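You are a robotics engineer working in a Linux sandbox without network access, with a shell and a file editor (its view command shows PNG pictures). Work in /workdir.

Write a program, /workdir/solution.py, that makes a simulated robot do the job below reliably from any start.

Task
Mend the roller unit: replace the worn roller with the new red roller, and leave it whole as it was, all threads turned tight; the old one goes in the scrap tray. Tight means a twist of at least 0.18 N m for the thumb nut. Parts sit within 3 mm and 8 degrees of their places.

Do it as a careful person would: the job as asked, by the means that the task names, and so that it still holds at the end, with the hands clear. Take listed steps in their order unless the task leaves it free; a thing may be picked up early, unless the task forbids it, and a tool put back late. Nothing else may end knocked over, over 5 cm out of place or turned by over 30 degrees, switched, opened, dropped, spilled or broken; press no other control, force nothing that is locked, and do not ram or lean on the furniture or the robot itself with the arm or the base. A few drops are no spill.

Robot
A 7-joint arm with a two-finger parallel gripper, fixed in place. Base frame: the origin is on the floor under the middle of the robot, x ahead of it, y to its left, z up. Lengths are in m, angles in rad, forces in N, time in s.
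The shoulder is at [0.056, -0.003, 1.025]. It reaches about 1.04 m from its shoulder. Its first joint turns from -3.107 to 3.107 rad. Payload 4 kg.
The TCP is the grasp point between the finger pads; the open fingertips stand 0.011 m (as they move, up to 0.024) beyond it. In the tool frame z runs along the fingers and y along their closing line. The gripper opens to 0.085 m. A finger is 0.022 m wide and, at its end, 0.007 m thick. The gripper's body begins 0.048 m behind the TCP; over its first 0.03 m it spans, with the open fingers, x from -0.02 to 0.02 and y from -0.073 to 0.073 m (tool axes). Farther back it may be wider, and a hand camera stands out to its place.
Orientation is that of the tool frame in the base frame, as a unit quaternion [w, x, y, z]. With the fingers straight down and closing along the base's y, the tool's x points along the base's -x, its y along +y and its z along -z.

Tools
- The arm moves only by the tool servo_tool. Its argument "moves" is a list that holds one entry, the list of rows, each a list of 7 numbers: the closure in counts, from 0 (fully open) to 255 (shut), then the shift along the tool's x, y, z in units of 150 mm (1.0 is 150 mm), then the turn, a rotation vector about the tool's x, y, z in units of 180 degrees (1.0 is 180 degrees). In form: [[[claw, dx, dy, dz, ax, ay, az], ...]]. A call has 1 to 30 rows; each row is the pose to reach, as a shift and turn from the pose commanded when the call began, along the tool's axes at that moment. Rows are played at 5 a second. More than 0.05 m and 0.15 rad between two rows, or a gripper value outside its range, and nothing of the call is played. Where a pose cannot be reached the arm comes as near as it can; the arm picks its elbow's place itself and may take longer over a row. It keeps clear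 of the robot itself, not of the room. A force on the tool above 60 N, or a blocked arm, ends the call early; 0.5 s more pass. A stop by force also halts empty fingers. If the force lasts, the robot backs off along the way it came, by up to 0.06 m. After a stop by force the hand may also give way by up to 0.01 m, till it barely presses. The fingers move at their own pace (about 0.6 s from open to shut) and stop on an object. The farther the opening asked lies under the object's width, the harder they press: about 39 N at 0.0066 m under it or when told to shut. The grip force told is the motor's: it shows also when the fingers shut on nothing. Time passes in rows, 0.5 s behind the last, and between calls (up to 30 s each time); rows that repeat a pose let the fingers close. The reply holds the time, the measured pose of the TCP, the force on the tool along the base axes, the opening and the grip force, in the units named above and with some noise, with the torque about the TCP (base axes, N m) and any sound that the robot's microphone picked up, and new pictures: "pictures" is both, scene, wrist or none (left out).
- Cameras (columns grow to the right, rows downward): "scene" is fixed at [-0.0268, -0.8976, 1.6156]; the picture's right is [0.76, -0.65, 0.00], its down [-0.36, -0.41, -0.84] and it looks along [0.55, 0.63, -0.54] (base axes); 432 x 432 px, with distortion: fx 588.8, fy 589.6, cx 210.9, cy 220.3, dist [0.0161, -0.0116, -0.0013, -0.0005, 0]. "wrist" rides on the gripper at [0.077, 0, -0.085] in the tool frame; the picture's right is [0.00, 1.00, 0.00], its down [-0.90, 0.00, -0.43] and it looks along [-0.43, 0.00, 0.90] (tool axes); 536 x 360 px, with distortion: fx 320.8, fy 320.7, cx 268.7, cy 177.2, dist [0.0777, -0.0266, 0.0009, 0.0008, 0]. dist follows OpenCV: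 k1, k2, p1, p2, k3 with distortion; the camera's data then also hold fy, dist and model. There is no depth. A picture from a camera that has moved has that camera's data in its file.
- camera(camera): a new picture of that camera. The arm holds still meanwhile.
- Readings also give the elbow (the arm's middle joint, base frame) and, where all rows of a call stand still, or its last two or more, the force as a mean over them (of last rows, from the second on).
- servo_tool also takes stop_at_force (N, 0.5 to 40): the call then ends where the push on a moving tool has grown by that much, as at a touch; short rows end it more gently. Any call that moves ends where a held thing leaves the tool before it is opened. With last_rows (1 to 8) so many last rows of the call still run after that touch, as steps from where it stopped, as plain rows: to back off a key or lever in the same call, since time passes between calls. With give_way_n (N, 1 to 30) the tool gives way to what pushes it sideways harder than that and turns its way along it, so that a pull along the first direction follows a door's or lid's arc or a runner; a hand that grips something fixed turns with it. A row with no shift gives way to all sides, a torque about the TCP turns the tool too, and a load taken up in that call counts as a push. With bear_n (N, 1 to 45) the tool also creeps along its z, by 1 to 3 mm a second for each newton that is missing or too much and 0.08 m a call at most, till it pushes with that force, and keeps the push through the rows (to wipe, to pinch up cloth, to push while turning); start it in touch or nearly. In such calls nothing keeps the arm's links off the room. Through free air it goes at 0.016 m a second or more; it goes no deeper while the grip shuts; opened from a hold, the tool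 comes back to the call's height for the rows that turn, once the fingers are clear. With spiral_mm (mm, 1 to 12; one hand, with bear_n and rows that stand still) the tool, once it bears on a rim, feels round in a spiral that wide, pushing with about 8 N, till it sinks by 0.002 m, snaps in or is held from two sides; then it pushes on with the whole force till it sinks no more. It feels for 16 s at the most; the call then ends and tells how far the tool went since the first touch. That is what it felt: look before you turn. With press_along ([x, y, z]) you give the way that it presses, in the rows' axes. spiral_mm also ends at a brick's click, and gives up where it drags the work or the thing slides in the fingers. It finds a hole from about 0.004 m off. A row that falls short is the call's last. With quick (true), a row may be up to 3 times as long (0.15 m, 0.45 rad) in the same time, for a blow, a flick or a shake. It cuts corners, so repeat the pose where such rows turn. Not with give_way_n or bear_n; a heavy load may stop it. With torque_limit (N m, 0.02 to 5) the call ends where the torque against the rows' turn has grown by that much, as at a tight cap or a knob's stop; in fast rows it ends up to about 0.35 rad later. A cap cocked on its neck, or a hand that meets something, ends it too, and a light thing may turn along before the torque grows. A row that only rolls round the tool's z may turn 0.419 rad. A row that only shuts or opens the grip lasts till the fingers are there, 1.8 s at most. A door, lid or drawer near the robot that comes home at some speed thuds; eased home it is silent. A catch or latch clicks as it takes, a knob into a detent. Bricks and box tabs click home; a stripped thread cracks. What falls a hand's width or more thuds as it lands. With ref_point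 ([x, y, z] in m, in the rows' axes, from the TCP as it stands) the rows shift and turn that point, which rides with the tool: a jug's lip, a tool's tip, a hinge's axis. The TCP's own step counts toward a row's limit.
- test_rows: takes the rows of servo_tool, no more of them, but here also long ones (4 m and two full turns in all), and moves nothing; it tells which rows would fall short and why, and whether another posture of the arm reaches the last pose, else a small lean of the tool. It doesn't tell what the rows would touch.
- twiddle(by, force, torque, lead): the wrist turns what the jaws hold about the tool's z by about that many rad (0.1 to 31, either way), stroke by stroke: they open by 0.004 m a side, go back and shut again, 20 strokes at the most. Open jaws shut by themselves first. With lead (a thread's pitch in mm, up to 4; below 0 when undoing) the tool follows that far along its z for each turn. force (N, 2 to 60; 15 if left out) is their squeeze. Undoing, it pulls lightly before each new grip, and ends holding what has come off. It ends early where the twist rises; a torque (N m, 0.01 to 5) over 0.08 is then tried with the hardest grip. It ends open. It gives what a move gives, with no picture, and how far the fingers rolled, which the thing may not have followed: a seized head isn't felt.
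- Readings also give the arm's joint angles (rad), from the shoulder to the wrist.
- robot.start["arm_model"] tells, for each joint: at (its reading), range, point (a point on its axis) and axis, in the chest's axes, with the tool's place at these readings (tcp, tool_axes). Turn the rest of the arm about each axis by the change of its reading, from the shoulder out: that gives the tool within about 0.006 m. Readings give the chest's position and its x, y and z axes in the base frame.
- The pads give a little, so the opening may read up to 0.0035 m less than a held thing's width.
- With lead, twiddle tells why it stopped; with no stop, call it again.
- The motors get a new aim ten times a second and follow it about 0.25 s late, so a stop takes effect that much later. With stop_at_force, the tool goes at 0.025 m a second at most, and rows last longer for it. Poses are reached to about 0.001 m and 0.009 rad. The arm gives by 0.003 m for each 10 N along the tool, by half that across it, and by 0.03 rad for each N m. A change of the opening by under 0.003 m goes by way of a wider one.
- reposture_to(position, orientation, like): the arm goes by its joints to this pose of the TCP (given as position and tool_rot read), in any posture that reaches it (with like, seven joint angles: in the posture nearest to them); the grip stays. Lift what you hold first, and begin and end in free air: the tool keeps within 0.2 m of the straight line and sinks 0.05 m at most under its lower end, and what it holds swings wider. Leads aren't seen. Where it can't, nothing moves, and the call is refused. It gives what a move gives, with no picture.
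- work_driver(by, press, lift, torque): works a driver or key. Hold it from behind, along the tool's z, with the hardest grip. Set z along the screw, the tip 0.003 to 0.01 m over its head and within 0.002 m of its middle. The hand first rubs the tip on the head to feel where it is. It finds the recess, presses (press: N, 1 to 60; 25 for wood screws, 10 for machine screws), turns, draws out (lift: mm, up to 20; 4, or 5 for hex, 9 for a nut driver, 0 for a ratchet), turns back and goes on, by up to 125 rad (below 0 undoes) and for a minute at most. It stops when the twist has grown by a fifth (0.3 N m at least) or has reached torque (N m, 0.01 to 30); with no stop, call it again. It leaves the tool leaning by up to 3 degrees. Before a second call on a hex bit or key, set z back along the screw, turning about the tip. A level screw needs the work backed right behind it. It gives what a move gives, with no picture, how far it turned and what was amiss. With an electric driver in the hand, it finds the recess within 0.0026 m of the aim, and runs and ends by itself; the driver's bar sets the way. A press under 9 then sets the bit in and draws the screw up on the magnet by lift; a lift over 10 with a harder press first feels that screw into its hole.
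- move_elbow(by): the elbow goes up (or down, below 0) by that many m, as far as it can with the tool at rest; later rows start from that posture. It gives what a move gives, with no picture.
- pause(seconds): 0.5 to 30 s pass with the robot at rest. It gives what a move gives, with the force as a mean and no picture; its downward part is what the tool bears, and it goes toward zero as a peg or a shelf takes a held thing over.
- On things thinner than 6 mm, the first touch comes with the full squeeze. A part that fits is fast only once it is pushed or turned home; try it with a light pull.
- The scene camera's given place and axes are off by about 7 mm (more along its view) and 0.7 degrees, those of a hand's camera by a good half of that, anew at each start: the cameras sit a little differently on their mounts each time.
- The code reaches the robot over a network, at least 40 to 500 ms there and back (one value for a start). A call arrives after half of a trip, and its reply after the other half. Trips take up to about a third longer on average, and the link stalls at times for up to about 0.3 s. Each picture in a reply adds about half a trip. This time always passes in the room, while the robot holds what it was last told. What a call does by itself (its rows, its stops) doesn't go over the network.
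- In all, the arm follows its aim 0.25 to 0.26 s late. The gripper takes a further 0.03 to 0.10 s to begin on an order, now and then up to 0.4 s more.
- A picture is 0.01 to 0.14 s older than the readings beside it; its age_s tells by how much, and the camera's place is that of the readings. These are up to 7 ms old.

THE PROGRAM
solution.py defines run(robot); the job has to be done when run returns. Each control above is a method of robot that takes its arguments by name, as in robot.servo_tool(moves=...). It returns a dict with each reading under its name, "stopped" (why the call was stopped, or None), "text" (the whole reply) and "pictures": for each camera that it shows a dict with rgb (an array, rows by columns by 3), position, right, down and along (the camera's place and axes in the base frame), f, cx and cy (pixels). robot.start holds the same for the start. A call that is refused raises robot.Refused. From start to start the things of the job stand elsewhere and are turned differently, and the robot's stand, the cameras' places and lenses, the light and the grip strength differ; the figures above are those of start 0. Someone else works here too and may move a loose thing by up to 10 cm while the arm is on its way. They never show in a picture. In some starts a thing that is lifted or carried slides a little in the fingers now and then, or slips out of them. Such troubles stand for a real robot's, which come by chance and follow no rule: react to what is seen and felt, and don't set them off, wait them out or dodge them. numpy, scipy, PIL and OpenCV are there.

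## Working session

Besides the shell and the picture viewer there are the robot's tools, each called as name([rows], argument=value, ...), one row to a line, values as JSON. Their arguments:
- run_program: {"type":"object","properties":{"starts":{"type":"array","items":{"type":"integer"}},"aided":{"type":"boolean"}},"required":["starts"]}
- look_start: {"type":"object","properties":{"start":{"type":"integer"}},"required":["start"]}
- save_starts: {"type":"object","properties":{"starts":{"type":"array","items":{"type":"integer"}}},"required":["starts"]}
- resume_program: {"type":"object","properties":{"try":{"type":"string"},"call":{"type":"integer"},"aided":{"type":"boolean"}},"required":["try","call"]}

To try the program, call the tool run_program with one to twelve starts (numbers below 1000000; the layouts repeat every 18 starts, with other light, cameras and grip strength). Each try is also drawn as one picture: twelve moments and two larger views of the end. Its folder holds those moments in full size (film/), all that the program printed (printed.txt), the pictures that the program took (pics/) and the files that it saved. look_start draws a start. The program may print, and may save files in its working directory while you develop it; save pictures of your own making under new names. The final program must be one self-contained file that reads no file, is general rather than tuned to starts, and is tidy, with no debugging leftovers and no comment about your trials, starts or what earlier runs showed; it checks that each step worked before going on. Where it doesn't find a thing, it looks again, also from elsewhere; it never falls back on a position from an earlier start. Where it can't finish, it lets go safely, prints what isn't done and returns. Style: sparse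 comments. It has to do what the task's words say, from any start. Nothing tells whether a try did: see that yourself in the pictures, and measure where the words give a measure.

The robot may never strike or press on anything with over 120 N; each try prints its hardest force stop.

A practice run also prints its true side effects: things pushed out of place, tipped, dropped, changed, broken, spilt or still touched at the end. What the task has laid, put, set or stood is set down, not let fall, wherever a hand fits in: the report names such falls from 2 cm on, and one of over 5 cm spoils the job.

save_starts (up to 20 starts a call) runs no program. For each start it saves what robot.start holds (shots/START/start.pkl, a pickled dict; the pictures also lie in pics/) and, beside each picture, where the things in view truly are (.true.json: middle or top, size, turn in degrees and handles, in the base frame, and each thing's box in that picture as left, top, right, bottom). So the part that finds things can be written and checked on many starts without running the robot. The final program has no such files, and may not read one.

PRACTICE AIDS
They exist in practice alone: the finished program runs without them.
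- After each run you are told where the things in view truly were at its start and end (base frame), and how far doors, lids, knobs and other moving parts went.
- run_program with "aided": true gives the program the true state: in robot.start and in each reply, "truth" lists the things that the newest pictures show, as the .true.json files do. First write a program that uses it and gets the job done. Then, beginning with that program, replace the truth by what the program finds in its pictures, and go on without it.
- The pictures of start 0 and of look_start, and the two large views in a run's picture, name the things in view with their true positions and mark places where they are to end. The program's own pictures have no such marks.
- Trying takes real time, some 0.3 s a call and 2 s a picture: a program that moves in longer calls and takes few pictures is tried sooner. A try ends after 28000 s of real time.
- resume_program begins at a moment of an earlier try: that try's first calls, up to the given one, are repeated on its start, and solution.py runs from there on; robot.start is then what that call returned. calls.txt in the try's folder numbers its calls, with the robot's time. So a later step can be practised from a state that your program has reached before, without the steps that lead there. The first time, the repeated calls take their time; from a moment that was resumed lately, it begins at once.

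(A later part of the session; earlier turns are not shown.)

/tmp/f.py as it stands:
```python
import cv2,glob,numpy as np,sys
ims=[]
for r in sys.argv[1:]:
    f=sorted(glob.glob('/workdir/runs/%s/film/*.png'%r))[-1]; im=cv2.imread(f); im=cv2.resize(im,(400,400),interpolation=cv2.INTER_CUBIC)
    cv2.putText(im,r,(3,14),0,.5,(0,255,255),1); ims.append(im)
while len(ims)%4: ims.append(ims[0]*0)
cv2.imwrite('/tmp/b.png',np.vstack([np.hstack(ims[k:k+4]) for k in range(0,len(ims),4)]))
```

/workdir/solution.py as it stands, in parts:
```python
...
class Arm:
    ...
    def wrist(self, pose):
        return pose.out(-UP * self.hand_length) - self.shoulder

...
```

run_program(starts=[408,409,410,411,412,413,414,415,416,417,418,419])

```text
start 408: the program ran to its end; ended at 1261 s after 520 calls; force stops 0; side effects: none; picture: runs/042_start408/film.png
truly, at the start (base frame, m): red roller middle [0.771, 0.023, 0.765], turned 121.0 degrees; knurled roller middle [0.66, -0.1, 0.791], turned -90.0 degrees; guide roller middle [0.66, -0.144, 0.791], turned -90.0 degrees; top plate middle [0.66, -0.1, 0.834], turned -90.0 degrees; finger guard middle [0.66, -0.1, 0.855], turned -90.0 degrees; spacer sleeve middle [0.66, -0.188, 0.838], turned -90.0 degrees; thumb nut middle [0.66, -0.012, 0.857], turned -90.0 degrees; thumb nut middle [0.66, -0.188, 0.857], turned -90.0 degrees; worn roller middle [0.66, -0.056, 0.791], turned -90.0 degrees; unit scrap top [0.729, 0.267, 0.744], turned -84.0 degrees
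truly, at the end (base frame, m): red roller middle [0.66, -0.056, 0.791], turned 140.0 degrees; knurled roller middle [0.66, -0.1, 0.791], turned -90.0 degrees; guide roller middle [0.66, -0.144, 0.791], turned -90.0 degrees; top plate middle [0.661, -0.101, 0.834], turned -90.0 degrees; finger guard middle [0.66, -0.101, 0.855], turned -90.0 degrees; thumb nut middle [0.66, -0.012, 0.857], turned -124.0 degrees; thumb nut middle [0.66, -0.188, 0.857], turned 81.0 degrees; worn roller middle [0.73, 0.265, 0.769], turned 7.0 degrees; unit scrap top [0.729, 0.267, 0.744], turned -84.0 degrees; scrap tray middle [0.729, 0.267, 0.759], turned -84.0 degrees; roller unit leaflet middle [0.945, -0.082, 0.873], turned -89.0 degrees
done: find the unit, the tray and the red roller
done: take off the left thumb nut
done: take off the right thumb nut
done: take off the finger guard
done: take off the left spacer sleeve
done: take off the right spacer sleeve
done: take off the top plate
done: tell which roller is worn
done: take off the thrust collar
done: put the worn roller in the scrap tray
red roller: it has slid in the fingers
done: fit the red roller
done: fit the thrust collar
done: fit the top plate
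done: fit the right spacer sleeve
done: fit the left spacer sleeve
done: fit the finger guard
right thumb nut: it has slid in the fingers
done: fit the right thumb nut
done: fit the left thumb nut
done: tighten the left thumb nut
done: tighten the right thumb nut
done: check the finished unit
done: check the scrap tray

start 409: the program ran to its end; ended at 1145 s after 479 calls; force stops 0; side effects: none; picture: runs/042_start409/film.png
truly, at the start (base frame, m): red roller middle [0.673, -0.295, 0.765], turned 159.0 degrees; knurled roller middle [0.71, -0.05, 0.791], turned -90.0 degrees; guide roller middle [0.71, -0.094, 0.791], turned -90.0 degrees; top plate middle [0.71, -0.05, 0.834], turned -90.0 degrees; finger guard middle [0.71, -0.05, 0.855], turned -90.0 degrees; thumb nut middle [0.71, 0.038, 0.857], turned -90.0 degrees; thumb nut middle [0.71, -0.138, 0.857], turned -90.0 degrees; worn roller middle [0.71, -0.006, 0.791], turned -90.0 degrees; unit scrap top [0.612, 0.299, 0.744], turned -95.0 degrees
truly, at the end (base frame, m): red roller middle [0.71, -0.006, 0.791], turned 159.0 degrees; knurled roller middle [0.71, -0.05, 0.791], turned -90.0 degrees; guide roller middle [0.71, -0.094, 0.791], turned -90.0 degrees; top plate middle [0.711, -0.05, 0.834], turned -90.0 degrees; finger guard middle [0.71, -0.05, 0.855], turned -90.0 degrees; thumb nut middle [0.71, 0.038, 0.857], turned -103.0 degrees; thumb nut middle [0.71, -0.138, 0.857], turned -126.0 degrees; worn roller middle [0.612, 0.299, 0.769], turned -5.0 degrees; unit scrap top [0.612, 0.299, 0.744], turned -95.0 degrees; scrap tray middle [0.612, 0.299, 0.759], turned -95.0 degrees
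done: find the unit, the tray and the red roller
done: take off the left thumb nut
done: take off the right thumb nut
done: take off the finger guard
done: take off the left spacer sleeve
done: take off the right spacer sleeve
done: take off the top plate
done: tell which roller is worn
done: take off the thrust collar
done: put the worn roller in the scrap tray
done: fit the red roller
done: fit the thrust collar
done: fit the top plate
done: fit the right spacer sleeve
done: fit the left spacer sleeve
finger guard: the fingers did not close on it
done: fit the finger guard
done: fit the right thumb nut
done: fit the left thumb nut
done: tighten the left thumb nut
done: tighten the right thumb nut
done: check the finished unit
done: check the scrap tray

start 410: the program ran to its end; ended at 1220 s after 484 calls; force stops 0; side effects: none; picture: runs/042_start410/film.png
truly, at the start (base frame, m): red roller middle [0.743, -0.356, 0.765], turned -101.0 degrees; knurled roller middle [0.66, -0.05, 0.791], turned -90.0 degrees; guide roller middle [0.66, -0.094, 0.791], turned -90.0 degrees; top plate middle [0.66, -0.05, 0.834], turned -90.0 degrees; finger guard middle [0.66, -0.05, 0.855], turned -90.0 degrees; spacer sleeve middle [0.66, 0.038, 0.838], turned -90.0 degrees; thumb nut middle [0.66, 0.038, 0.857], turned -90.0 degrees; thumb nut middle [0.66, -0.138, 0.857], turned -90.0 degrees; worn roller middle [0.66, -0.006, 0.791], turned -90.0 degrees; unit scrap top [0.759, 0.233, 0.744], turned -72.0 degrees
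truly, at the end (base frame, m): red roller middle [0.66, -0.006, 0.791], turned -131.0 degrees; knurled roller middle [0.66, -0.05, 0.791], turned -90.0 degrees; guide roller middle [0.66, -0.094, 0.791], turned -90.0 degrees; top plate middle [0.66, -0.05, 0.834], turned -90.0 degrees; finger guard middle [0.66, -0.05, 0.855], turned -90.0 degrees; thumb nut middle [0.66, 0.038, 0.857], turned -107.0 degrees; thumb nut middle [0.66, -0.138, 0.857], turned -120.0 degrees; worn roller middle [0.764, 0.235, 0.769], turned 18.0 degrees; unit scrap top [0.759, 0.233, 0.744], turned -72.0 degrees; scrap tray middle [0.759, 0.233, 0.759], turned -72.0 degrees; roller unit leaflet middle [0.902, -0.143, 0.873], turned -92.0 degrees
done: find the unit, the tray and the red roller
done: take off the left thumb nut
done: take off the right thumb nut
done: take off the finger guard
done: take off the left spacer sleeve
done: take off the right spacer sleeve
done: take off the top plate
done: tell which roller is worn
done: take off the thrust collar
done: put the worn roller in the scrap tray
done: fit the red roller
done: fit the thrust collar
top plate: it slipped out of the fingers
done: fit the top plate
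done: fit the right spacer sleeve
done: fit the left spacer sleeve
done: fit the finger guard
done: fit the right thumb nut
done: fit the left thumb nut
done: tighten the left thumb nut
done: tighten the right thumb nut
done: check the finished unit
done: check the scrap tray

start 411: the program ran to its end; ended at 1121 s after 465 calls; force stops 0; side effects: none; picture: runs/042_start411/film.png
truly, at the start (base frame, m): red roller middle [0.637, -0.308, 0.765], turned -60.0 degrees; knurled roller middle [0.66, -0.05, 0.791], turned -90.0 degrees; guide roller middle [0.66, -0.094, 0.791], turned -90.0 degrees; top plate middle [0.66, -0.05, 0.834], turned -90.0 degrees; finger guard middle [0.66, -0.05, 0.855], turned -90.0 degrees; spacer sleeve middle [0.66, 0.038, 0.838], turned -90.0 degrees; spacer sleeve middle [0.66, -0.138, 0.838], turned -90.0 degrees; thumb nut middle [0.66, 0.038, 0.857], turned -90.0 degrees; thumb nut middle [0.66, -0.138, 0.857], turned -90.0 degrees; worn roller middle [0.66, -0.006, 0.791], turned -90.0 degrees; unit scrap top [0.73, 0.177, 0.744], turned -81.0 degrees; scrap tray middle [0.73, 0.177, 0.759], turned -81.0 degrees
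truly, at the end (base frame, m): red roller middle [0.66, -0.006, 0.791], turned -60.0 degrees; knurled roller middle [0.66, -0.05, 0.791], turned -90.0 degrees; guide roller middle [0.66, -0.094, 0.791], turned -90.0 degrees; top plate middle [0.661, -0.05, 0.834], turned -90.0 degrees; finger guard middle [0.659, -0.05, 0.855], turned -90.0 degrees; thumb nut middle [0.66, 0.038, 0.857], turned -108.0 degrees; thumb nut middle [0.66, -0.138, 0.857], turned -113.0 degrees; worn roller middle [0.73, 0.177, 0.769], turned 9.0 degrees; unit scrap top [0.73, 0.177, 0.744], turned -81.0 degrees; scrap tray middle [0.73, 0.177, 0.759], turned -81.0 degrees; roller unit leaflet middle [0.982, -0.008, 0.873], turned -93.0 degrees
done: find the unit, the tray and the red roller
done: take off the left thumb nut
done: take off the right thumb nut
done: take off the finger guard
done: take off the left spacer sleeve
done: take off the right spacer sleeve
done: take off the top plate
done: tell which roller is worn
done: take off the thrust collar
done: put the worn roller in the scrap tray
done: fit the red roller
done: fit the thrust collar
done: fit the top plate
done: fit the right spacer sleeve
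done: fit the left spacer sleeve
done: fit the finger guard
done: fit the right thumb nut
done: fit the left thumb nut
done: tighten the left thumb nut
done: tighten the right thumb nut
done: check the finished unit
done: check the scrap tray

start 412: the program ran to its end; ended at 1278 s after 540 calls; force stops 0; side effects: none; picture: runs/042_start412/film.png
truly, at the start (base frame, m): red roller middle [0.677, -0.191, 0.765], turned -125.0 degrees; knurled roller middle [0.61, -0.15, 0.791], turned -90.0 degrees; guide roller middle [0.61, -0.194, 0.791], turned -90.0 degrees; top plate middle [0.61, -0.15, 0.834], turned -90.0 degrees; finger guard middle [0.61, -0.15, 0.855], turned -90.0 degrees; thumb nut middle [0.61, -0.062, 0.857], turned -90.0 degrees; thumb nut middle [0.61, -0.238, 0.857], turned -90.0 degrees; worn roller middle [0.61, -0.106, 0.791], turned -90.0 degrees; unit scrap top [0.502, 0.099, 0.744], turned -58.0 degrees; scrap tray middle [0.502, 0.099, 0.759], turned -58.0 degrees
truly, at the end (base frame, m): red roller middle [0.61, -0.106, 0.791], turned -169.0 degrees; knurled roller middle [0.61, -0.15, 0.791], turned -90.0 degrees; guide roller middle [0.61, -0.194, 0.791], turned -90.0 degrees; top plate middle [0.611, -0.15, 0.834], turned -90.0 degrees; finger guard middle [0.61, -0.149, 0.855], turned -90.0 degrees; thumb nut middle [0.61, -0.062, 0.857], turned -115.0 degrees; thumb nut middle [0.61, -0.238, 0.857], turned -133.0 degrees; worn roller middle [0.504, 0.099, 0.769], turned 32.0 degrees; unit scrap top [0.502, 0.099, 0.744], turned -58.0 degrees; scrap tray middle [0.502, 0.099, 0.759], turned -58.0 degrees; roller unit leaflet middle [0.86, -0.047, 0.873], turned -82.0 degrees
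done: find the unit, the tray and the red roller
done: take off the left thumb nut
done: take off the right thumb nut
finger guard: it slipped out of the fingers
done: take off the finger guard
done: take off the left spacer sleeve
done: take off the right spacer sleeve
done: take off the top plate
done: tell which roller is worn
done: take off the thrust collar
done: put the worn roller in the scrap tray
red roller: it has slid in the fingers
red roller: it slipped out of the fingers
done: fit the red roller
done: fit the thrust collar
top plate: it has slid in the fingers
done: fit the top plate
done: fit the right spacer sleeve
done: fit the left spacer sleeve
done: fit the finger guard
done: fit the right thumb nut
done: fit the left thumb nut
done: tighten the left thumb nut
done: tighten the right thumb nut
done: check the finished unit
done: check the scrap tray

start 413: the program ran to its end; ended at 1187 s after 456 calls; force stops 0; side effects: none; picture: runs/042_start413/film.png
truly, at the start (base frame, m): red roller middle [0.522, -0.375, 0.765], turned -32.0 degrees; knurled roller middle [0.66, -0.1, 0.791], turned -90.0 degrees; guide roller middle [0.66, -0.144, 0.791], turned -90.0 degrees; top plate middle [0.66, -0.1, 0.834], turned -90.0 degrees; finger guard middle [0.66, -0.1, 0.855], turned -90.0 degrees; spacer sleeve middle [0.66, -0.188, 0.838], turned -90.0 degrees; thumb nut middle [0.66, -0.012, 0.857], turned -90.0 degrees; thumb nut middle [0.66, -0.188, 0.857], turned -90.0 degrees; worn roller middle [0.66, -0.056, 0.791], turned -90.0 degrees; unit scrap top [0.62, 0.2, 0.744], turned -97.0 degrees
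truly, at the end (base frame, m): red roller middle [0.66, -0.056, 0.791], turned -32.0 degrees; knurled roller middle [0.66, -0.1, 0.791], turned -90.0 degrees; guide roller middle [0.66, -0.144, 0.791], turned -90.0 degrees; top plate middle [0.661, -0.1, 0.834], turned -90.0 degrees; finger guard middle [0.661, -0.1, 0.855], turned -90.0 degrees; spacer sleeve middle [0.661, -0.188, 0.838], turned -90.0 degrees; thumb nut middle [0.66, -0.012, 0.857], turned -110.0 degrees; thumb nut middle [0.66, -0.188, 0.857], turned 87.0 degrees; worn roller middle [0.618, 0.199, 0.769], turned -7.0 degrees; unit scrap top [0.62, 0.2, 0.744], turned -97.0 degrees; scrap tray middle [0.62, 0.2, 0.759], turned -97.0 degrees
done: find the unit, the tray and the red roller
done: take off the left thumb nut
done: take off the right thumb nut
done: take off the finger guard
done: take off the left spacer sleeve
done: take off the right spacer sleeve
done: take off the top plate
done: tell which roller is worn
done: take off the thrust collar
done: put the worn roller in the scrap tray
done: fit the red roller
done: fit the thrust collar
done: fit the top plate
done: fit the right spacer sleeve
done: fit the left spacer sleeve
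done: fit the finger guard
done: fit the right thumb nut
done: fit the left thumb nut
done: tighten the left thumb nut
done: tighten the right thumb nut
done: check the finished unit
done: check the scrap tray

start 414: the program ran to its end; ended at 1226 s after 494 calls; force stops 0; side effects: none; picture: runs/042_start414/film.png
truly, at the start (base frame, m): red roller middle [0.772, -0.369, 0.765], turned 7.0 degrees; knurled roller middle [0.71, -0.15, 0.791], turned -90.0 degrees; guide roller middle [0.71, -0.194, 0.791], turned -90.0 degrees; top plate middle [0.71, -0.15, 0.834], turned -90.0 degrees; finger guard middle [0.71, -0.15, 0.855], turned -90.0 degrees; thumb nut middle [0.71, -0.062, 0.857], turned -90.0 degrees; thumb nut middle [0.71, -0.238, 0.857], turned -90.0 degrees; worn roller middle [0.71, -0.106, 0.791], turned -90.0 degrees; unit scrap top [0.617, 0.114, 0.744], turned -71.0 degrees
truly, at the end (base frame, m): red roller middle [0.71, -0.106, 0.791], turned -53.0 degrees; knurled roller middle [0.71, -0.15, 0.791], turned -90.0 degrees; guide roller middle [0.71, -0.194, 0.791], turned -90.0 degrees; top plate middle [0.71, -0.151, 0.834], turned -90.0 degrees; finger guard middle [0.709, -0.15, 0.855], turned -90.0 degrees; thumb nut middle [0.71, -0.062, 0.857], turned -118.0 degrees; thumb nut middle [0.71, -0.238, 0.857], turned 80.0 degrees; worn roller middle [0.617, 0.112, 0.769], turned 18.0 degrees; unit scrap top [0.617, 0.114, 0.744], turned -71.0 degrees; scrap tray middle [0.617, 0.114, 0.759], turned -71.0 degrees; roller unit leaflet middle [0.969, -0.122, 0.873], turned -87.0 degrees
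done: find the unit, the tray and the red roller
done: take off the left thumb nut
done: take off the right thumb nut
done: take off the finger guard
done: take off the left spacer sleeve
done: take off the right spacer sleeve
done: take off the top plate
done: tell which roller is worn
done: take off the thrust collar
done: put the worn roller in the scrap tray
red roller: the fingers did not close on it
done: fit the red roller
done: fit the thrust collar
done: fit the top plate
done: fit the right spacer sleeve
done: fit the left spacer sleeve
done: fit the finger guard
done: fit the right thumb nut
done: fit the left thumb nut
done: tighten the left thumb nut
done: tighten the right thumb nut
done: check the finished unit
done: check the scrap tray

start 415: the program ran to its end; ended at 1170 s after 457 calls; force stops 0; side effects: none; picture: runs/042_start415/film.png
truly, at the start (base frame, m): red roller middle [0.456, -0.273, 0.765], turned 166.0 degrees; knurled roller middle [0.66, -0.05, 0.791], turned -90.0 degrees; guide roller middle [0.66, -0.094, 0.791], turned -90.0 degrees; top plate middle [0.66, -0.05, 0.834], turned -90.0 degrees; finger guard middle [0.66, -0.05, 0.855], turned -90.0 degrees; thumb nut middle [0.66, 0.038, 0.857], turned -90.0 degrees; thumb nut middle [0.66, -0.138, 0.857], turned -90.0 degrees; worn roller middle [0.66, -0.006, 0.791], turned -90.0 degrees; unit scrap top [0.539, 0.19, 0.744], turned -119.0 degrees; scrap tray middle [0.539, 0.19, 0.759], turned -119.0 degrees
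truly, at the end (base frame, m): red roller middle [0.66, -0.006, 0.791], turned 166.0 degrees; top plate middle [0.661, -0.05, 0.834], turned -90.0 degrees; finger guard middle [0.661, -0.05, 0.855], turned -90.0 degrees; thumb nut middle [0.66, 0.038, 0.857], turned -113.0 degrees; thumb nut middle [0.66, -0.138, 0.857], turned -127.0 degrees; worn roller middle [0.538, 0.189, 0.769], turned -29.0 degrees; unit scrap top [0.539, 0.19, 0.744], turned -119.0 degrees; scrap tray middle [0.539, 0.19, 0.759], turned -119.0 degrees; roller unit leaflet middle [0.848, -0.005, 0.873], turned -89.0 degrees
done: find the unit, the tray and the red roller
done: take off the left thumb nut
done: take off the right thumb nut
done: take off the finger guard
done: take off the left spacer sleeve
done: take off the right spacer sleeve
done: take off the top plate
done: tell which roller is worn
done: take off the thrust collar
done: put the worn roller in the scrap tray
done: fit the red roller
done: fit the thrust collar
done: fit the top plate
done: fit the right spacer sleeve
done: fit the left spacer sleeve
done: fit the finger guard
done: fit the right thumb nut
done: fit the left thumb nut
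done: tighten the left thumb nut
done: tighten the right thumb nut
done: check the finished unit
done: check the scrap tray

start 416: the program ran to its end; ended at 1137 s after 454 calls; force stops 0; side effects: none; picture: runs/042_start416/film.png
truly, at the start (base frame, m): red roller middle [0.651, -0.205, 0.765], turned 111.0 degrees; knurled roller middle [0.56, -0.05, 0.791], turned -90.0 degrees; guide roller middle [0.56, -0.094, 0.791], turned -90.0 degrees; top plate middle [0.56, -0.05, 0.834], turned -90.0 degrees; finger guard middle [0.56, -0.05, 0.855], turned -90.0 degrees; spacer sleeve middle [0.56, -0.138, 0.838], turned -90.0 degrees; thumb nut middle [0.56, 0.038, 0.857], turned -90.0 degrees; thumb nut middle [0.56, -0.138, 0.857], turned -90.0 degrees; worn roller middle [0.56, -0.006, 0.791], turned -90.0 degrees; unit scrap top [0.423, 0.223, 0.744], turned -83.0 degrees
truly, at the end (base frame, m): red roller middle [0.56, -0.006, 0.791], turned 111.0 degrees; knurled roller middle [0.56, -0.05, 0.791], turned -90.0 degrees; guide roller middle [0.56, -0.094, 0.791], turned -90.0 degrees; top plate middle [0.56, -0.051, 0.834], turned -90.0 degrees; finger guard middle [0.56, -0.05, 0.855], turned -90.0 degrees; spacer sleeve middle [0.56, -0.138, 0.838], turned -90.0 degrees; thumb nut middle [0.56, 0.038, 0.857], turned -102.0 degrees; thumb nut middle [0.56, -0.138, 0.857], turned -125.0 degrees; worn roller middle [0.423, 0.221, 0.769], turned 8.0 degrees; unit scrap top [0.423, 0.223, 0.744], turned -83.0 degrees; scrap tray middle [0.423, 0.223, 0.759], turned -83.0 degrees
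done: find the unit, the tray and the red roller
done: take off the left thumb nut
done: take off the right thumb nut
done: take off the finger guard
done: take off the left spacer sleeve
done: take off the right spacer sleeve
done: take off the top plate
done: tell which roller is worn
done: take off the thrust collar
done: put the worn roller in the scrap tray
done: fit the red roller
done: fit the thrust collar
done: fit the top plate
done: fit the right spacer sleeve
done: fit the left spacer sleeve
done: fit the finger guard
done: fit the right thumb nut
done: fit the left thumb nut
done: tighten the left thumb nut
done: tighten the right thumb nut
done: check the finished unit
done: check the scrap tray

start 417: the program ran to its end; ended at 1187 s after 525 calls; force stops 0; side effects: none; picture: runs/042_start417/film.png
truly, at the start (base frame, m): red roller middle [0.669, -0.258, 0.765], turned 137.0 degrees; knurled roller middle [0.66, -0.05, 0.791], turned -90.0 degrees; guide roller middle [0.66, -0.094, 0.791], turned -90.0 degrees; top plate middle [0.66, -0.05, 0.834], turned -90.0 degrees; finger guard middle [0.66, -0.05, 0.855], turned -90.0 degrees; spacer sleeve middle [0.66, 0.038, 0.838], turned -90.0 degrees; thumb nut middle [0.66, 0.038, 0.857], turned -90.0 degrees; thumb nut middle [0.66, -0.138, 0.857], turned -90.0 degrees; worn roller middle [0.66, -0.006, 0.791], turned -90.0 degrees; unit scrap top [0.627, 0.278, 0.744], turned -81.0 degrees; scrap tray middle [0.627, 0.278, 0.759], turned -81.0 degrees
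truly, at the end (base frame, m): red roller middle [0.66, -0.006, 0.791], turned 139.0 degrees; knurled roller middle [0.66, -0.05, 0.791], turned -90.0 degrees; guide roller middle [0.66, -0.094, 0.791], turned -90.0 degrees; top plate middle [0.66, -0.05, 0.834], turned -90.0 degrees; finger guard middle [0.661, -0.049, 0.855], turned -90.0 degrees; thumb nut middle [0.66, 0.038, 0.857], turned -107.0 degrees; thumb nut middle [0.66, -0.138, 0.857], turned -134.0 degrees; worn roller middle [0.625, 0.276, 0.769], turned 9.0 degrees; unit scrap top [0.627, 0.278, 0.744], turned -81.0 degrees; scrap tray middle [0.627, 0.278, 0.759], turned -81.0 degrees
done: find the unit, the tray and the red roller
done: take off the left thumb nut
done: take off the right thumb nut
done: take off the finger guard
done: take off the left spacer sleeve
done: take off the right spacer sleeve
done: take off the top plate
done: tell which roller is worn
done: take off the thrust collar
done: put the worn roller in the scrap tray
done: fit the red roller
done: fit the thrust collar
done: fit the top plate
done: fit the right spacer sleeve
done: fit the left spacer sleeve
done: fit the finger guard
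right thumb nut: it slipped out of the fingers
done: fit the right thumb nut
done: fit the left thumb nut
done: tighten the left thumb nut
done: tighten the right thumb nut
done: check the finished unit
done: check the scrap tray

start 418: the program ran to its end; ended at 1137 s after 455 calls; force stops 0; side effects: none; picture: runs/042_start418/film.png
truly, at the start (base frame, m): red roller middle [0.672, -0.32, 0.765], turned -159.0 degrees; knurled roller middle [0.66, -0.05, 0.791], turned -90.0 degrees; guide roller middle [0.66, -0.094, 0.791], turned -90.0 degrees; top plate middle [0.66, -0.05, 0.834], turned -90.0 degrees; finger guard middle [0.66, -0.05, 0.855], turned -90.0 degrees; thumb nut middle [0.66, 0.038, 0.857], turned -90.0 degrees; thumb nut middle [0.66, -0.138, 0.857], turned -90.0 degrees; worn roller middle [0.66, -0.006, 0.791], turned -90.0 degrees; unit scrap top [0.639, 0.3, 0.744], turned -125.0 degrees
truly, at the end (base frame, m): red roller middle [0.66, -0.007, 0.791], turned -160.0 degrees; knurled roller middle [0.66, -0.05, 0.791], turned -90.0 degrees; guide roller middle [0.66, -0.094, 0.791], turned -90.0 degrees; top plate middle [0.66, -0.05, 0.834], turned -90.0 degrees; finger guard middle [0.66, -0.051, 0.855], turned -90.0 degrees; thumb nut middle [0.66, 0.038, 0.857], turned -111.0 degrees; thumb nut middle [0.66, -0.138, 0.857], turned -125.0 degrees; worn roller middle [0.638, 0.3, 0.769], turned -35.0 degrees; unit scrap top [0.639, 0.3, 0.744], turned -125.0 degrees; scrap tray middle [0.639, 0.3, 0.759], turned -125.0 degrees; roller unit leaflet middle [0.906, 0.009, 0.873], turned -96.0 degrees
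done: find the unit, the tray and the red roller
done: take off the left thumb nut
done: take off the right thumb nut
done: take off the finger guard
done: take off the left spacer sleeve
done: take off the right spacer sleeve
done: take off the top plate
done: tell which roller is worn
done: take off the thrust collar
done: put the worn roller in the scrap tray
done: fit the red roller
done: fit the thrust collar
done: fit the top plate
done: fit the right spacer sleeve
done: fit the left spacer sleeve
done: fit the finger guard
done: fit the right thumb nut
done: fit the left thumb nut
done: tighten the left thumb nut
done: tighten the right thumb nut
done: check the finished unit
done: check the scrap tray

start 419: the program ran to its end; ended at 1052 s after 453 calls; force stops 0; side effects: none; picture: runs/042_start419/film.png
truly, at the start (base frame, m): red roller middle [0.639, -0.355, 0.765], turned 155.0 degrees; knurled roller middle [0.56, -0.2, 0.791], turned -90.0 degrees; guide roller middle [0.56, -0.244, 0.791], turned -90.0 degrees; top plate middle [0.56, -0.2, 0.834], turned -90.0 degrees; finger guard middle [0.56, -0.2, 0.855], turned -90.0 degrees; spacer sleeve middle [0.56, -0.112, 0.838], turned -90.0 degrees; thumb nut middle [0.56, -0.112, 0.857], turned -90.0 degrees; thumb nut middle [0.56, -0.288, 0.857], turned -90.0 degrees; worn roller middle [0.56, -0.156, 0.791], turned -90.0 degrees; unit scrap top [0.436, 0.008, 0.744], turned -87.0 degrees; scrap tray middle [0.436, 0.008, 0.759], turned -87.0 degrees
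truly, at the end (base frame, m): red roller middle [0.56, -0.156, 0.791], turned 155.0 degrees; knurled roller middle [0.56, -0.2, 0.791], turned -90.0 degrees; guide roller middle [0.56, -0.244, 0.791], turned -90.0 degrees; top plate middle [0.561, -0.199, 0.834], turned -90.0 degrees; finger guard middle [0.56, -0.2, 0.855], turned -90.0 degrees; thumb nut middle [0.56, -0.112, 0.857], turned -130.0 degrees; thumb nut middle [0.56, -0.288, 0.857], turned -107.0 degrees; worn roller middle [0.435, 0.007, 0.769], turned 3.0 degrees; unit scrap top [0.436, 0.008, 0.744], turned -87.0 degrees; scrap tray middle [0.436, 0.008, 0.759], turned -87.0 degrees
done: find the unit, the tray and the red roller
done: take off the left thumb nut
done: take off the right thumb nut
done: take off the finger guard
done: take off the left spacer sleeve
done: take off the right spacer sleeve
done: take off the top plate
done: tell which roller is worn
done: take off the thrust collar
done: put the worn roller in the scrap tray
done: fit the red roller
done: fit the thrust collar
done: fit the top plate
done: fit the right spacer sleeve
done: fit the left spacer sleeve
done: fit the finger guard
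done: fit the right thumb nut
done: fit the left thumb nut
done: tighten the left thumb nut
done: tighten the right thumb nut
done: check the finished unit
done: check the scrap tray
```

```bash
cd /workdir; cmp solution.py dev/clean_v7.py && echo same; python3 /tmp/f.py $(ls runs | grep ^042_); ls runs/042_start410 runs/042_start410/film; cat runs/042_start410/calls.txt | sed -n 1,8p
```

```text
same
runs/042_start410:
calls.txt
film
film.png
pics
printed.txt
solution.py

runs/042_start410/film:
00_0s.png
01_49s.png
02_92s.png
03_136s.png
04_203s.png
05_289s.png
06_402s.png
07_555s.png
08_766s.png
09_900s.png
10_1053s.png
11_1220s.png
1 1.1 s servo_tool
2 13.6 s reposture_to
3 16.2 s servo_tool
4 17.1 s servo_tool
5 19.3 s servo_tool
6 20.2 s servo_tool
7 22.4 s servo_tool
8 23.3 s servo_tool
```

View /tmp/b.png

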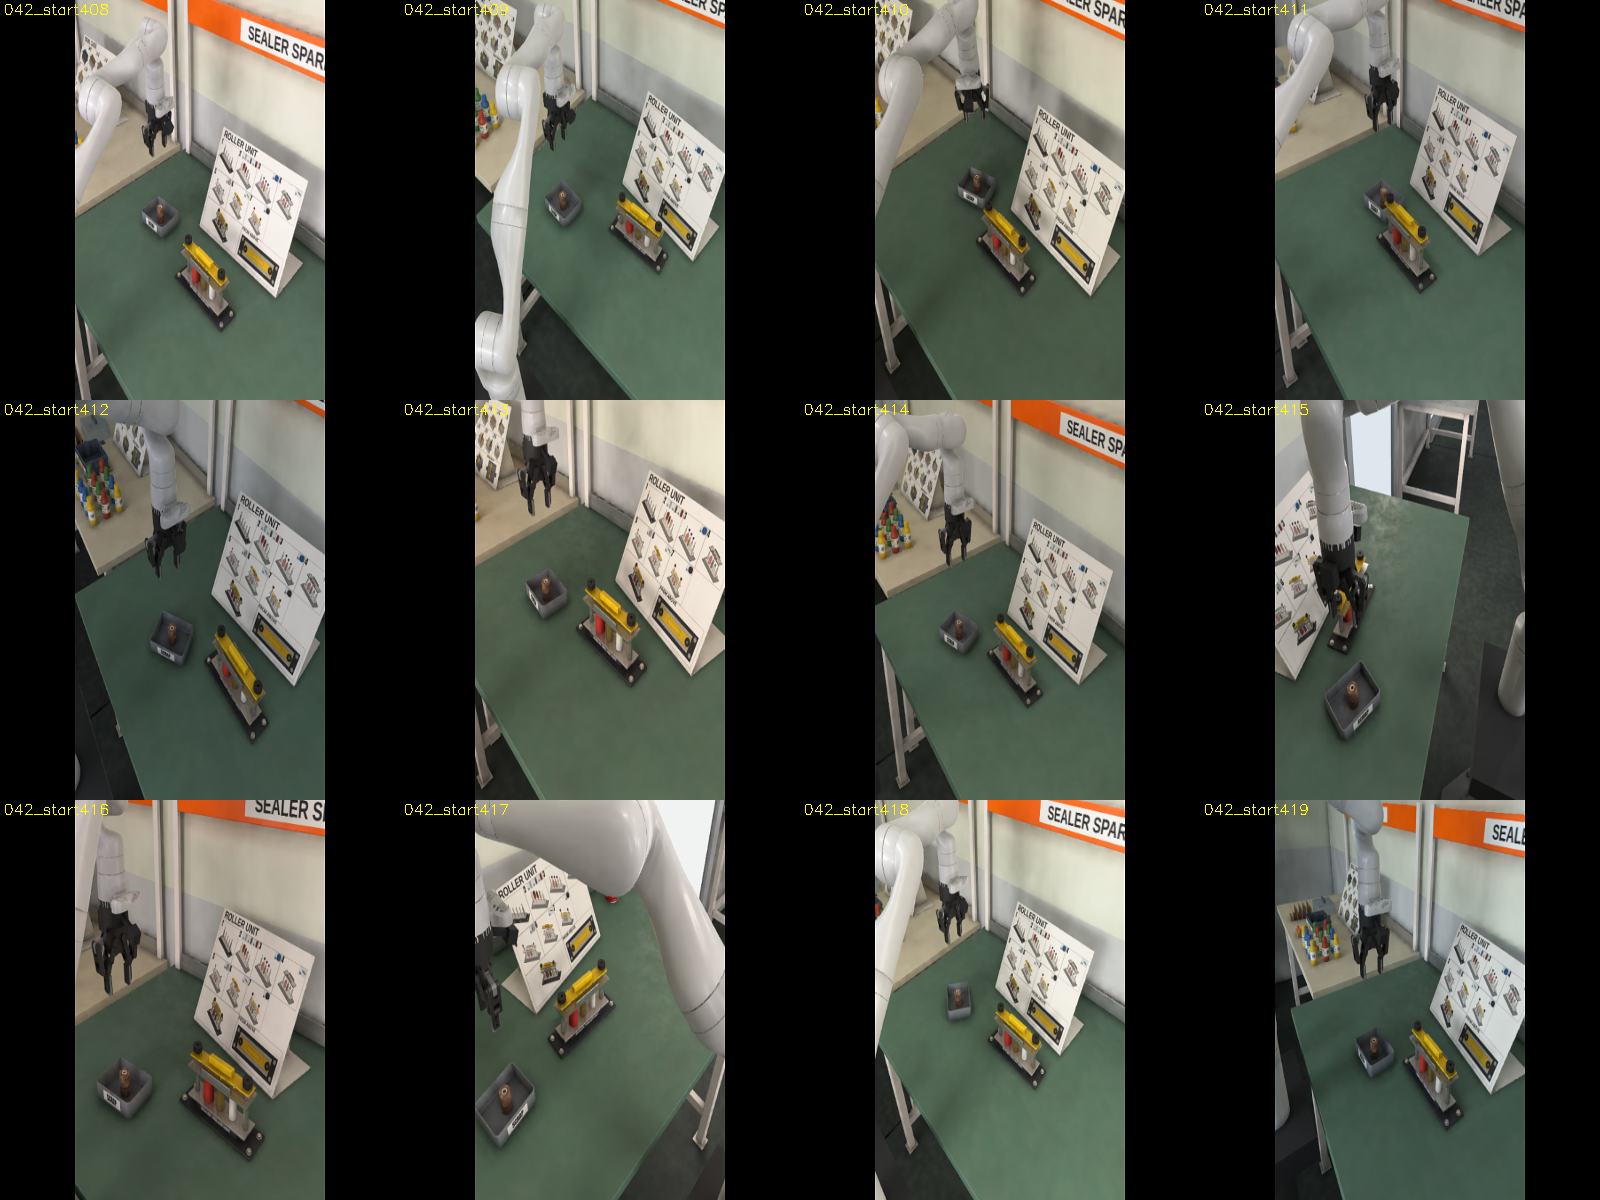

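```bash
cd /workdir; grep -n "^TIGHT\|^ATTEMPTS" solution.py; grep -n "#" solution.py | grep -v -- "-----" | head -40; ls runs/042_start415/pics | tail -5; grep -c twiddle runs/042_*/calls.txt; python3 - <<'E'
import cv2,glob,numpy as np
ims=[]
for r in range(408,420):
    fs=sorted(glob.glob('/workdir/runs/042_start%d/pics/*wrist.png'%r))
    im=cv2.imread(fs[-3]); im=cv2.resize(im,(536,360)); cv2.putText(im,'%d %s'%(r,fs[-3].split('/')[-1]),(3,14),0,.5,(0,255,255),1); ims.append(im)
cv2.imwrite('/tmp/c.png',np.vstack([np.hstack(ims[k:k+3]) for k in range(0,12,3)]))
E
```

```text
1012:ATTEMPTS = 12
1016:TIGHT = 0.3             # N m; the task asks for 0.18 at least
157:    # z, inner y, outer y, half thickness
173:BENCH_GREEN = vec(-0.2, 0.0, -0.11)     # logarithms of red, green and blue over green
218:        # The grey fingers give a rough white balance, the green bench a finer one.
233:        masks["steel"] = masks["grey"] - 0.62 * masks["black"]      # it may mirror the dark hand
365:# An outline gives the edges that an eye sees, as rows of point and tangent. It is
366:# in the part's frame: origin in the middle of the foot, x along the length.
428:        # Its ends mirror the bench, and its polished side is streaked.
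451:        # From above, only the bevelled ends of the handle stand out from the flange.
493:    size: tuple             # half length, half width, height
494:    middle: float           # height of the middle of its bulk
495:    width: float = 0.0      # where it is gripped
496:    tips: float = 0.0       # fingertips above its foot when it is gripped
497:    seat: float = 0.0       # its foot above the bench when it is fitted
498:    station: float = 0.0    # its place along the unit
499:    berth: tuple = ()       # where it best waits, in the unit's frame
501:    crest: Callable = None  # the outline of what tells its top from its underside
570:HUB = 0.008             # the radius of a thumb nut's hub
592:    depth: float = 0.006    # from the fingertips back to where the part is pinched
763:            # It neither floats nor sinks into anything.
767:    # Of the poses that look alike, the one with y upwards; a round part then has a level x.
773:SWING = 1.9     # how far the wrist turns either way from its middle with the elbow at rest
865:        # The arm misses each aim a little differently, so the aim is followed rather than read.
1010:BENCH_HEIGHT = 0.74     # a first guess; the bench is then felt
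1011:OVERHEAD = 0.38         # a height above all that stands on the bench
1013:FOUND = 0.45            # evidence for a loose part
1014:SURE = 0.8              # evidence for a long part that has tumbled
1015:SEATED = 0.3            # evidence for a part on its studs, which hide some of it
1016:TIGHT = 0.3             # N m; the task asks for 0.18 at least
1017:PITCHES = (np.radians(-35), np.radians(55))     # as far as the hand leans near the bench
1079:        # A load may slide down as far as the fingertips.
1341:                # Play on the studs looks like a small change of height.
1385:            # A nut is best gripped as the wrist will hold it at the stud.
1393:            # The upper edge of the flange, beside the handle or the lips.
1406:        # Drawback, margin round the hand, spare opening, and how much higher than usual.
1511:        # The parts that are fitted again must leave the hand room as well.
1552:            # Set down leaning this far, it tips upright.
1564:                # Any open spot will do for a change of grip.
1580:        # A quarter turn: it is gripped with the hand leaning one way, and set down with it leaning the other.
1598:            # The far end trails along the bench.
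1645:        # The fingers open along the tray's length.
504_wrist.png
506_wrist.json
506_wrist.png
509_wrist.json
509_wrist.png
runs/042_start408/calls.txt:4
runs/042_start409/calls.txt:4
runs/042_start410/calls.txt:4
runs/042_start411/calls.txt:4
runs/042_start412/calls.txt:4
runs/042_start413/calls.txt:4
runs/042_start414/calls.txt:4
runs/042_start415/calls.txt:4
runs/042_start416/calls.txt:4
runs/042_start417/calls.txt:4
runs/042_start418/calls.txt:4
runs/042_start419/calls.txt:4
```

View /tmp/c.png

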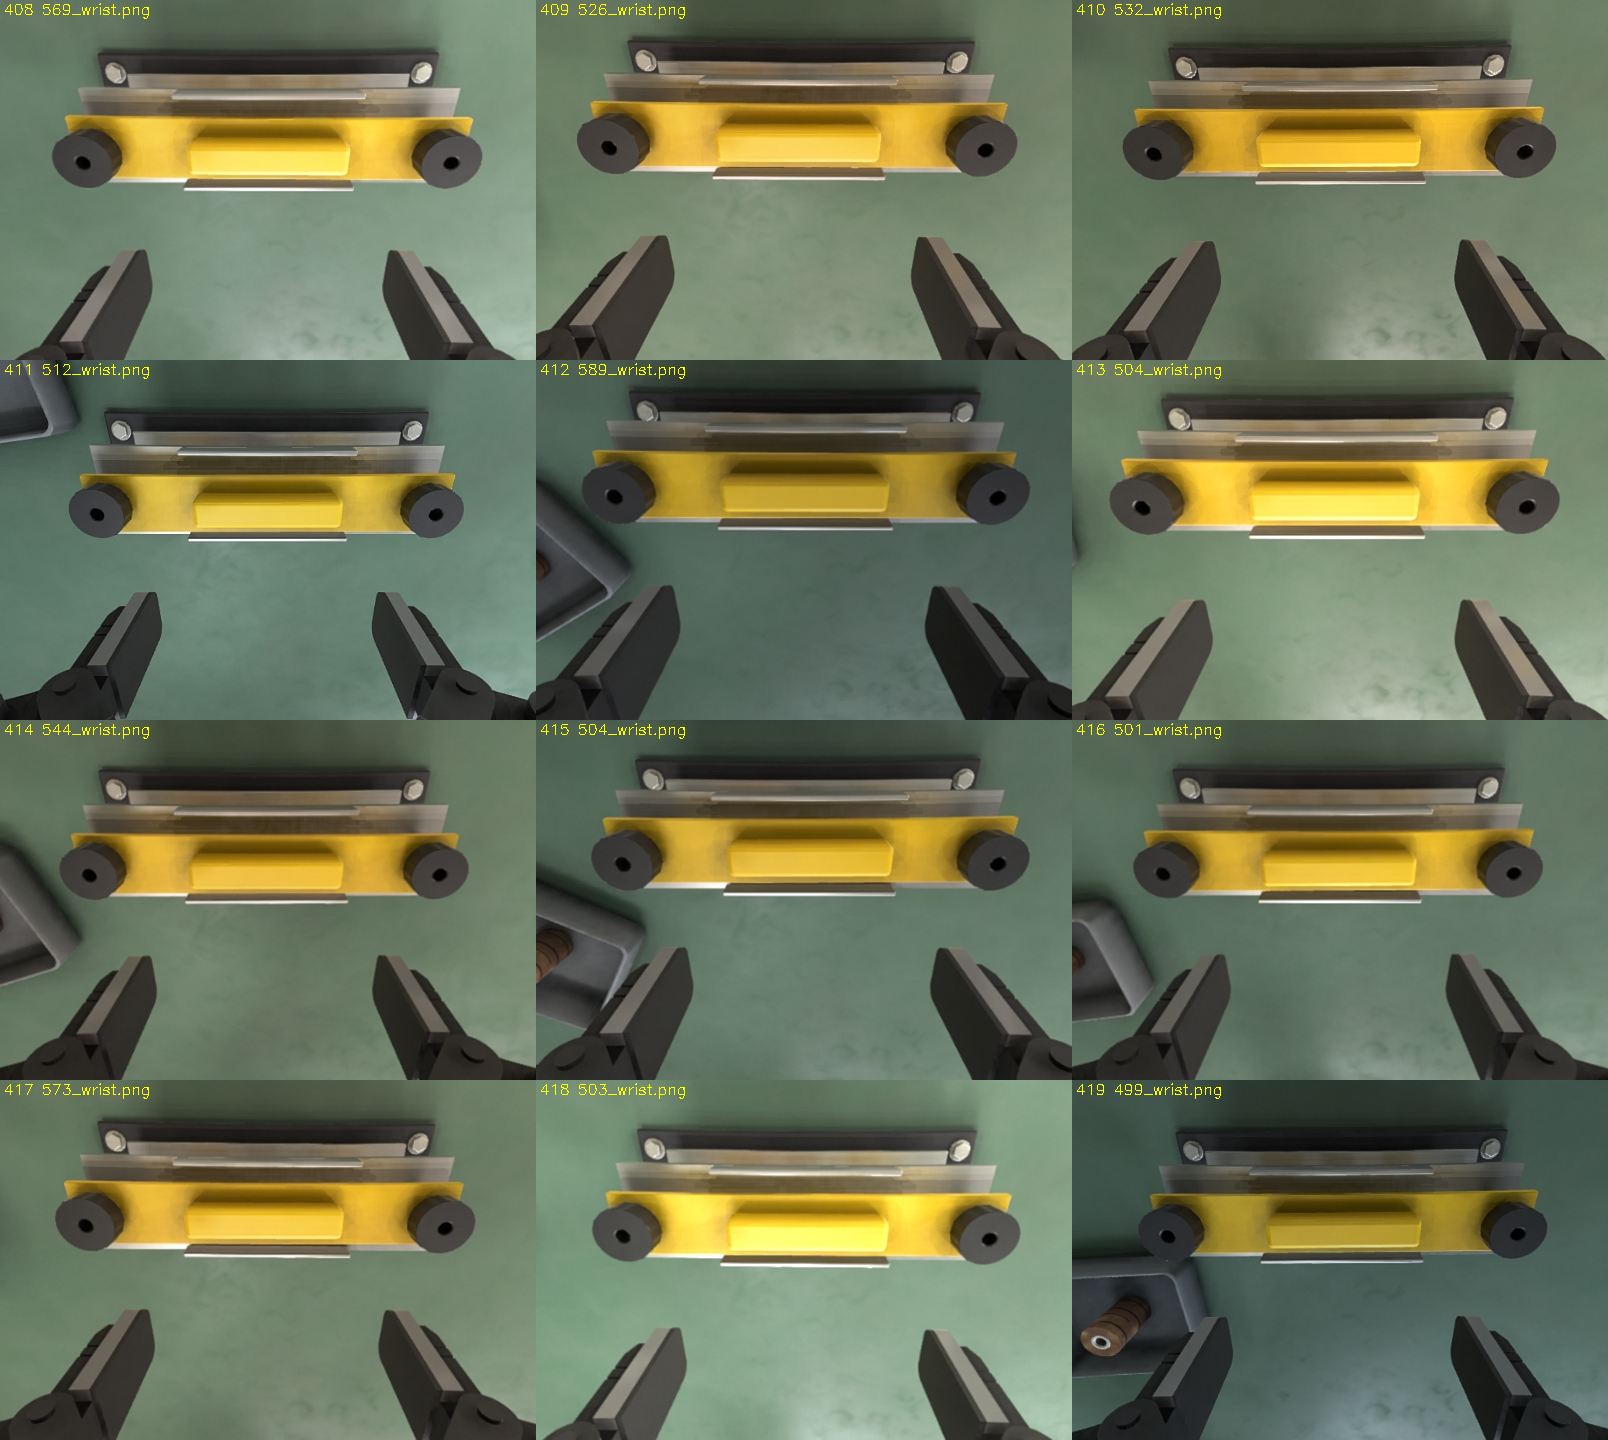

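View /workdir/runs/042_start415/film.png

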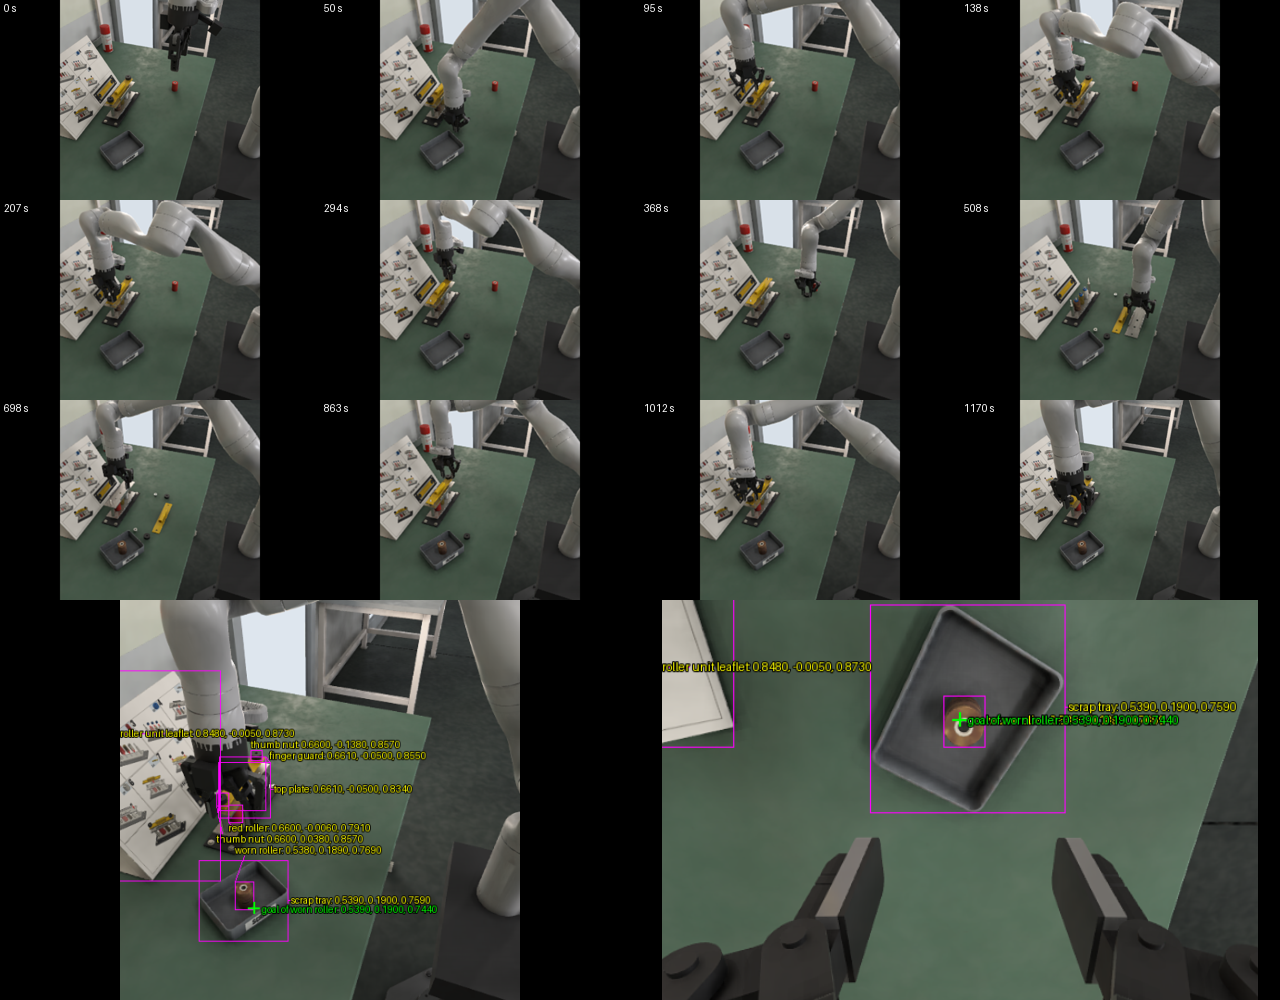

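```bash
cd /workdir; python3 - <<'E'
import cv2,glob,numpy as np
ims=[]
for r in range(408,420):
    fs=sorted(glob.glob('/workdir/runs/042_start%d/pics/*wrist.png'%r))
    best=None
    for f in fs:
        im=cv2.imread(f); h=cv2.cvtColor(im,cv2.COLOR_BGR2HSV)
        blue=((h[...,0]>100)&(h[...,0]<125)&(h[...,1]>120)&(h[...,2]>60)).astype(np.uint8)
        red=(((h[...,0]<6)|(h[...,0]>172))&(h[...,1]>140)&(h[...,2]>60)).astype(np.uint8)
        n,lab,st,c=cv2.connectedComponentsWithStats(blue)
        if n<2: continue
        k=1+st[1:,4].argmax()
        if st[k,4]<250: continue
        near=cv2.dilate((lab==k).astype(np.uint8),np.ones((15,15),np.uint8))
        if (near&red).sum()>40: best=(f,im)
    if best is None: im=np.zeros((360,536,3),np.uint8); name='none'
    else: im=cv2.resize(best[1],(536,360)); name=best[0].split('/')[-1]
    cv2.putText(im,'%d %s'%(r,name),(3,14),0,.5,(0,255,255),1); ims.append(im)
cv2.imwrite('/tmp/c.png',np.vstack([np.hstack(ims[k:k+3]) for k in range(0,12,3)]))
E
cmp solution.py runs/042_start419/solution.py && echo "solution.py is the tried one"
```

```text
solution.py is the tried one
```

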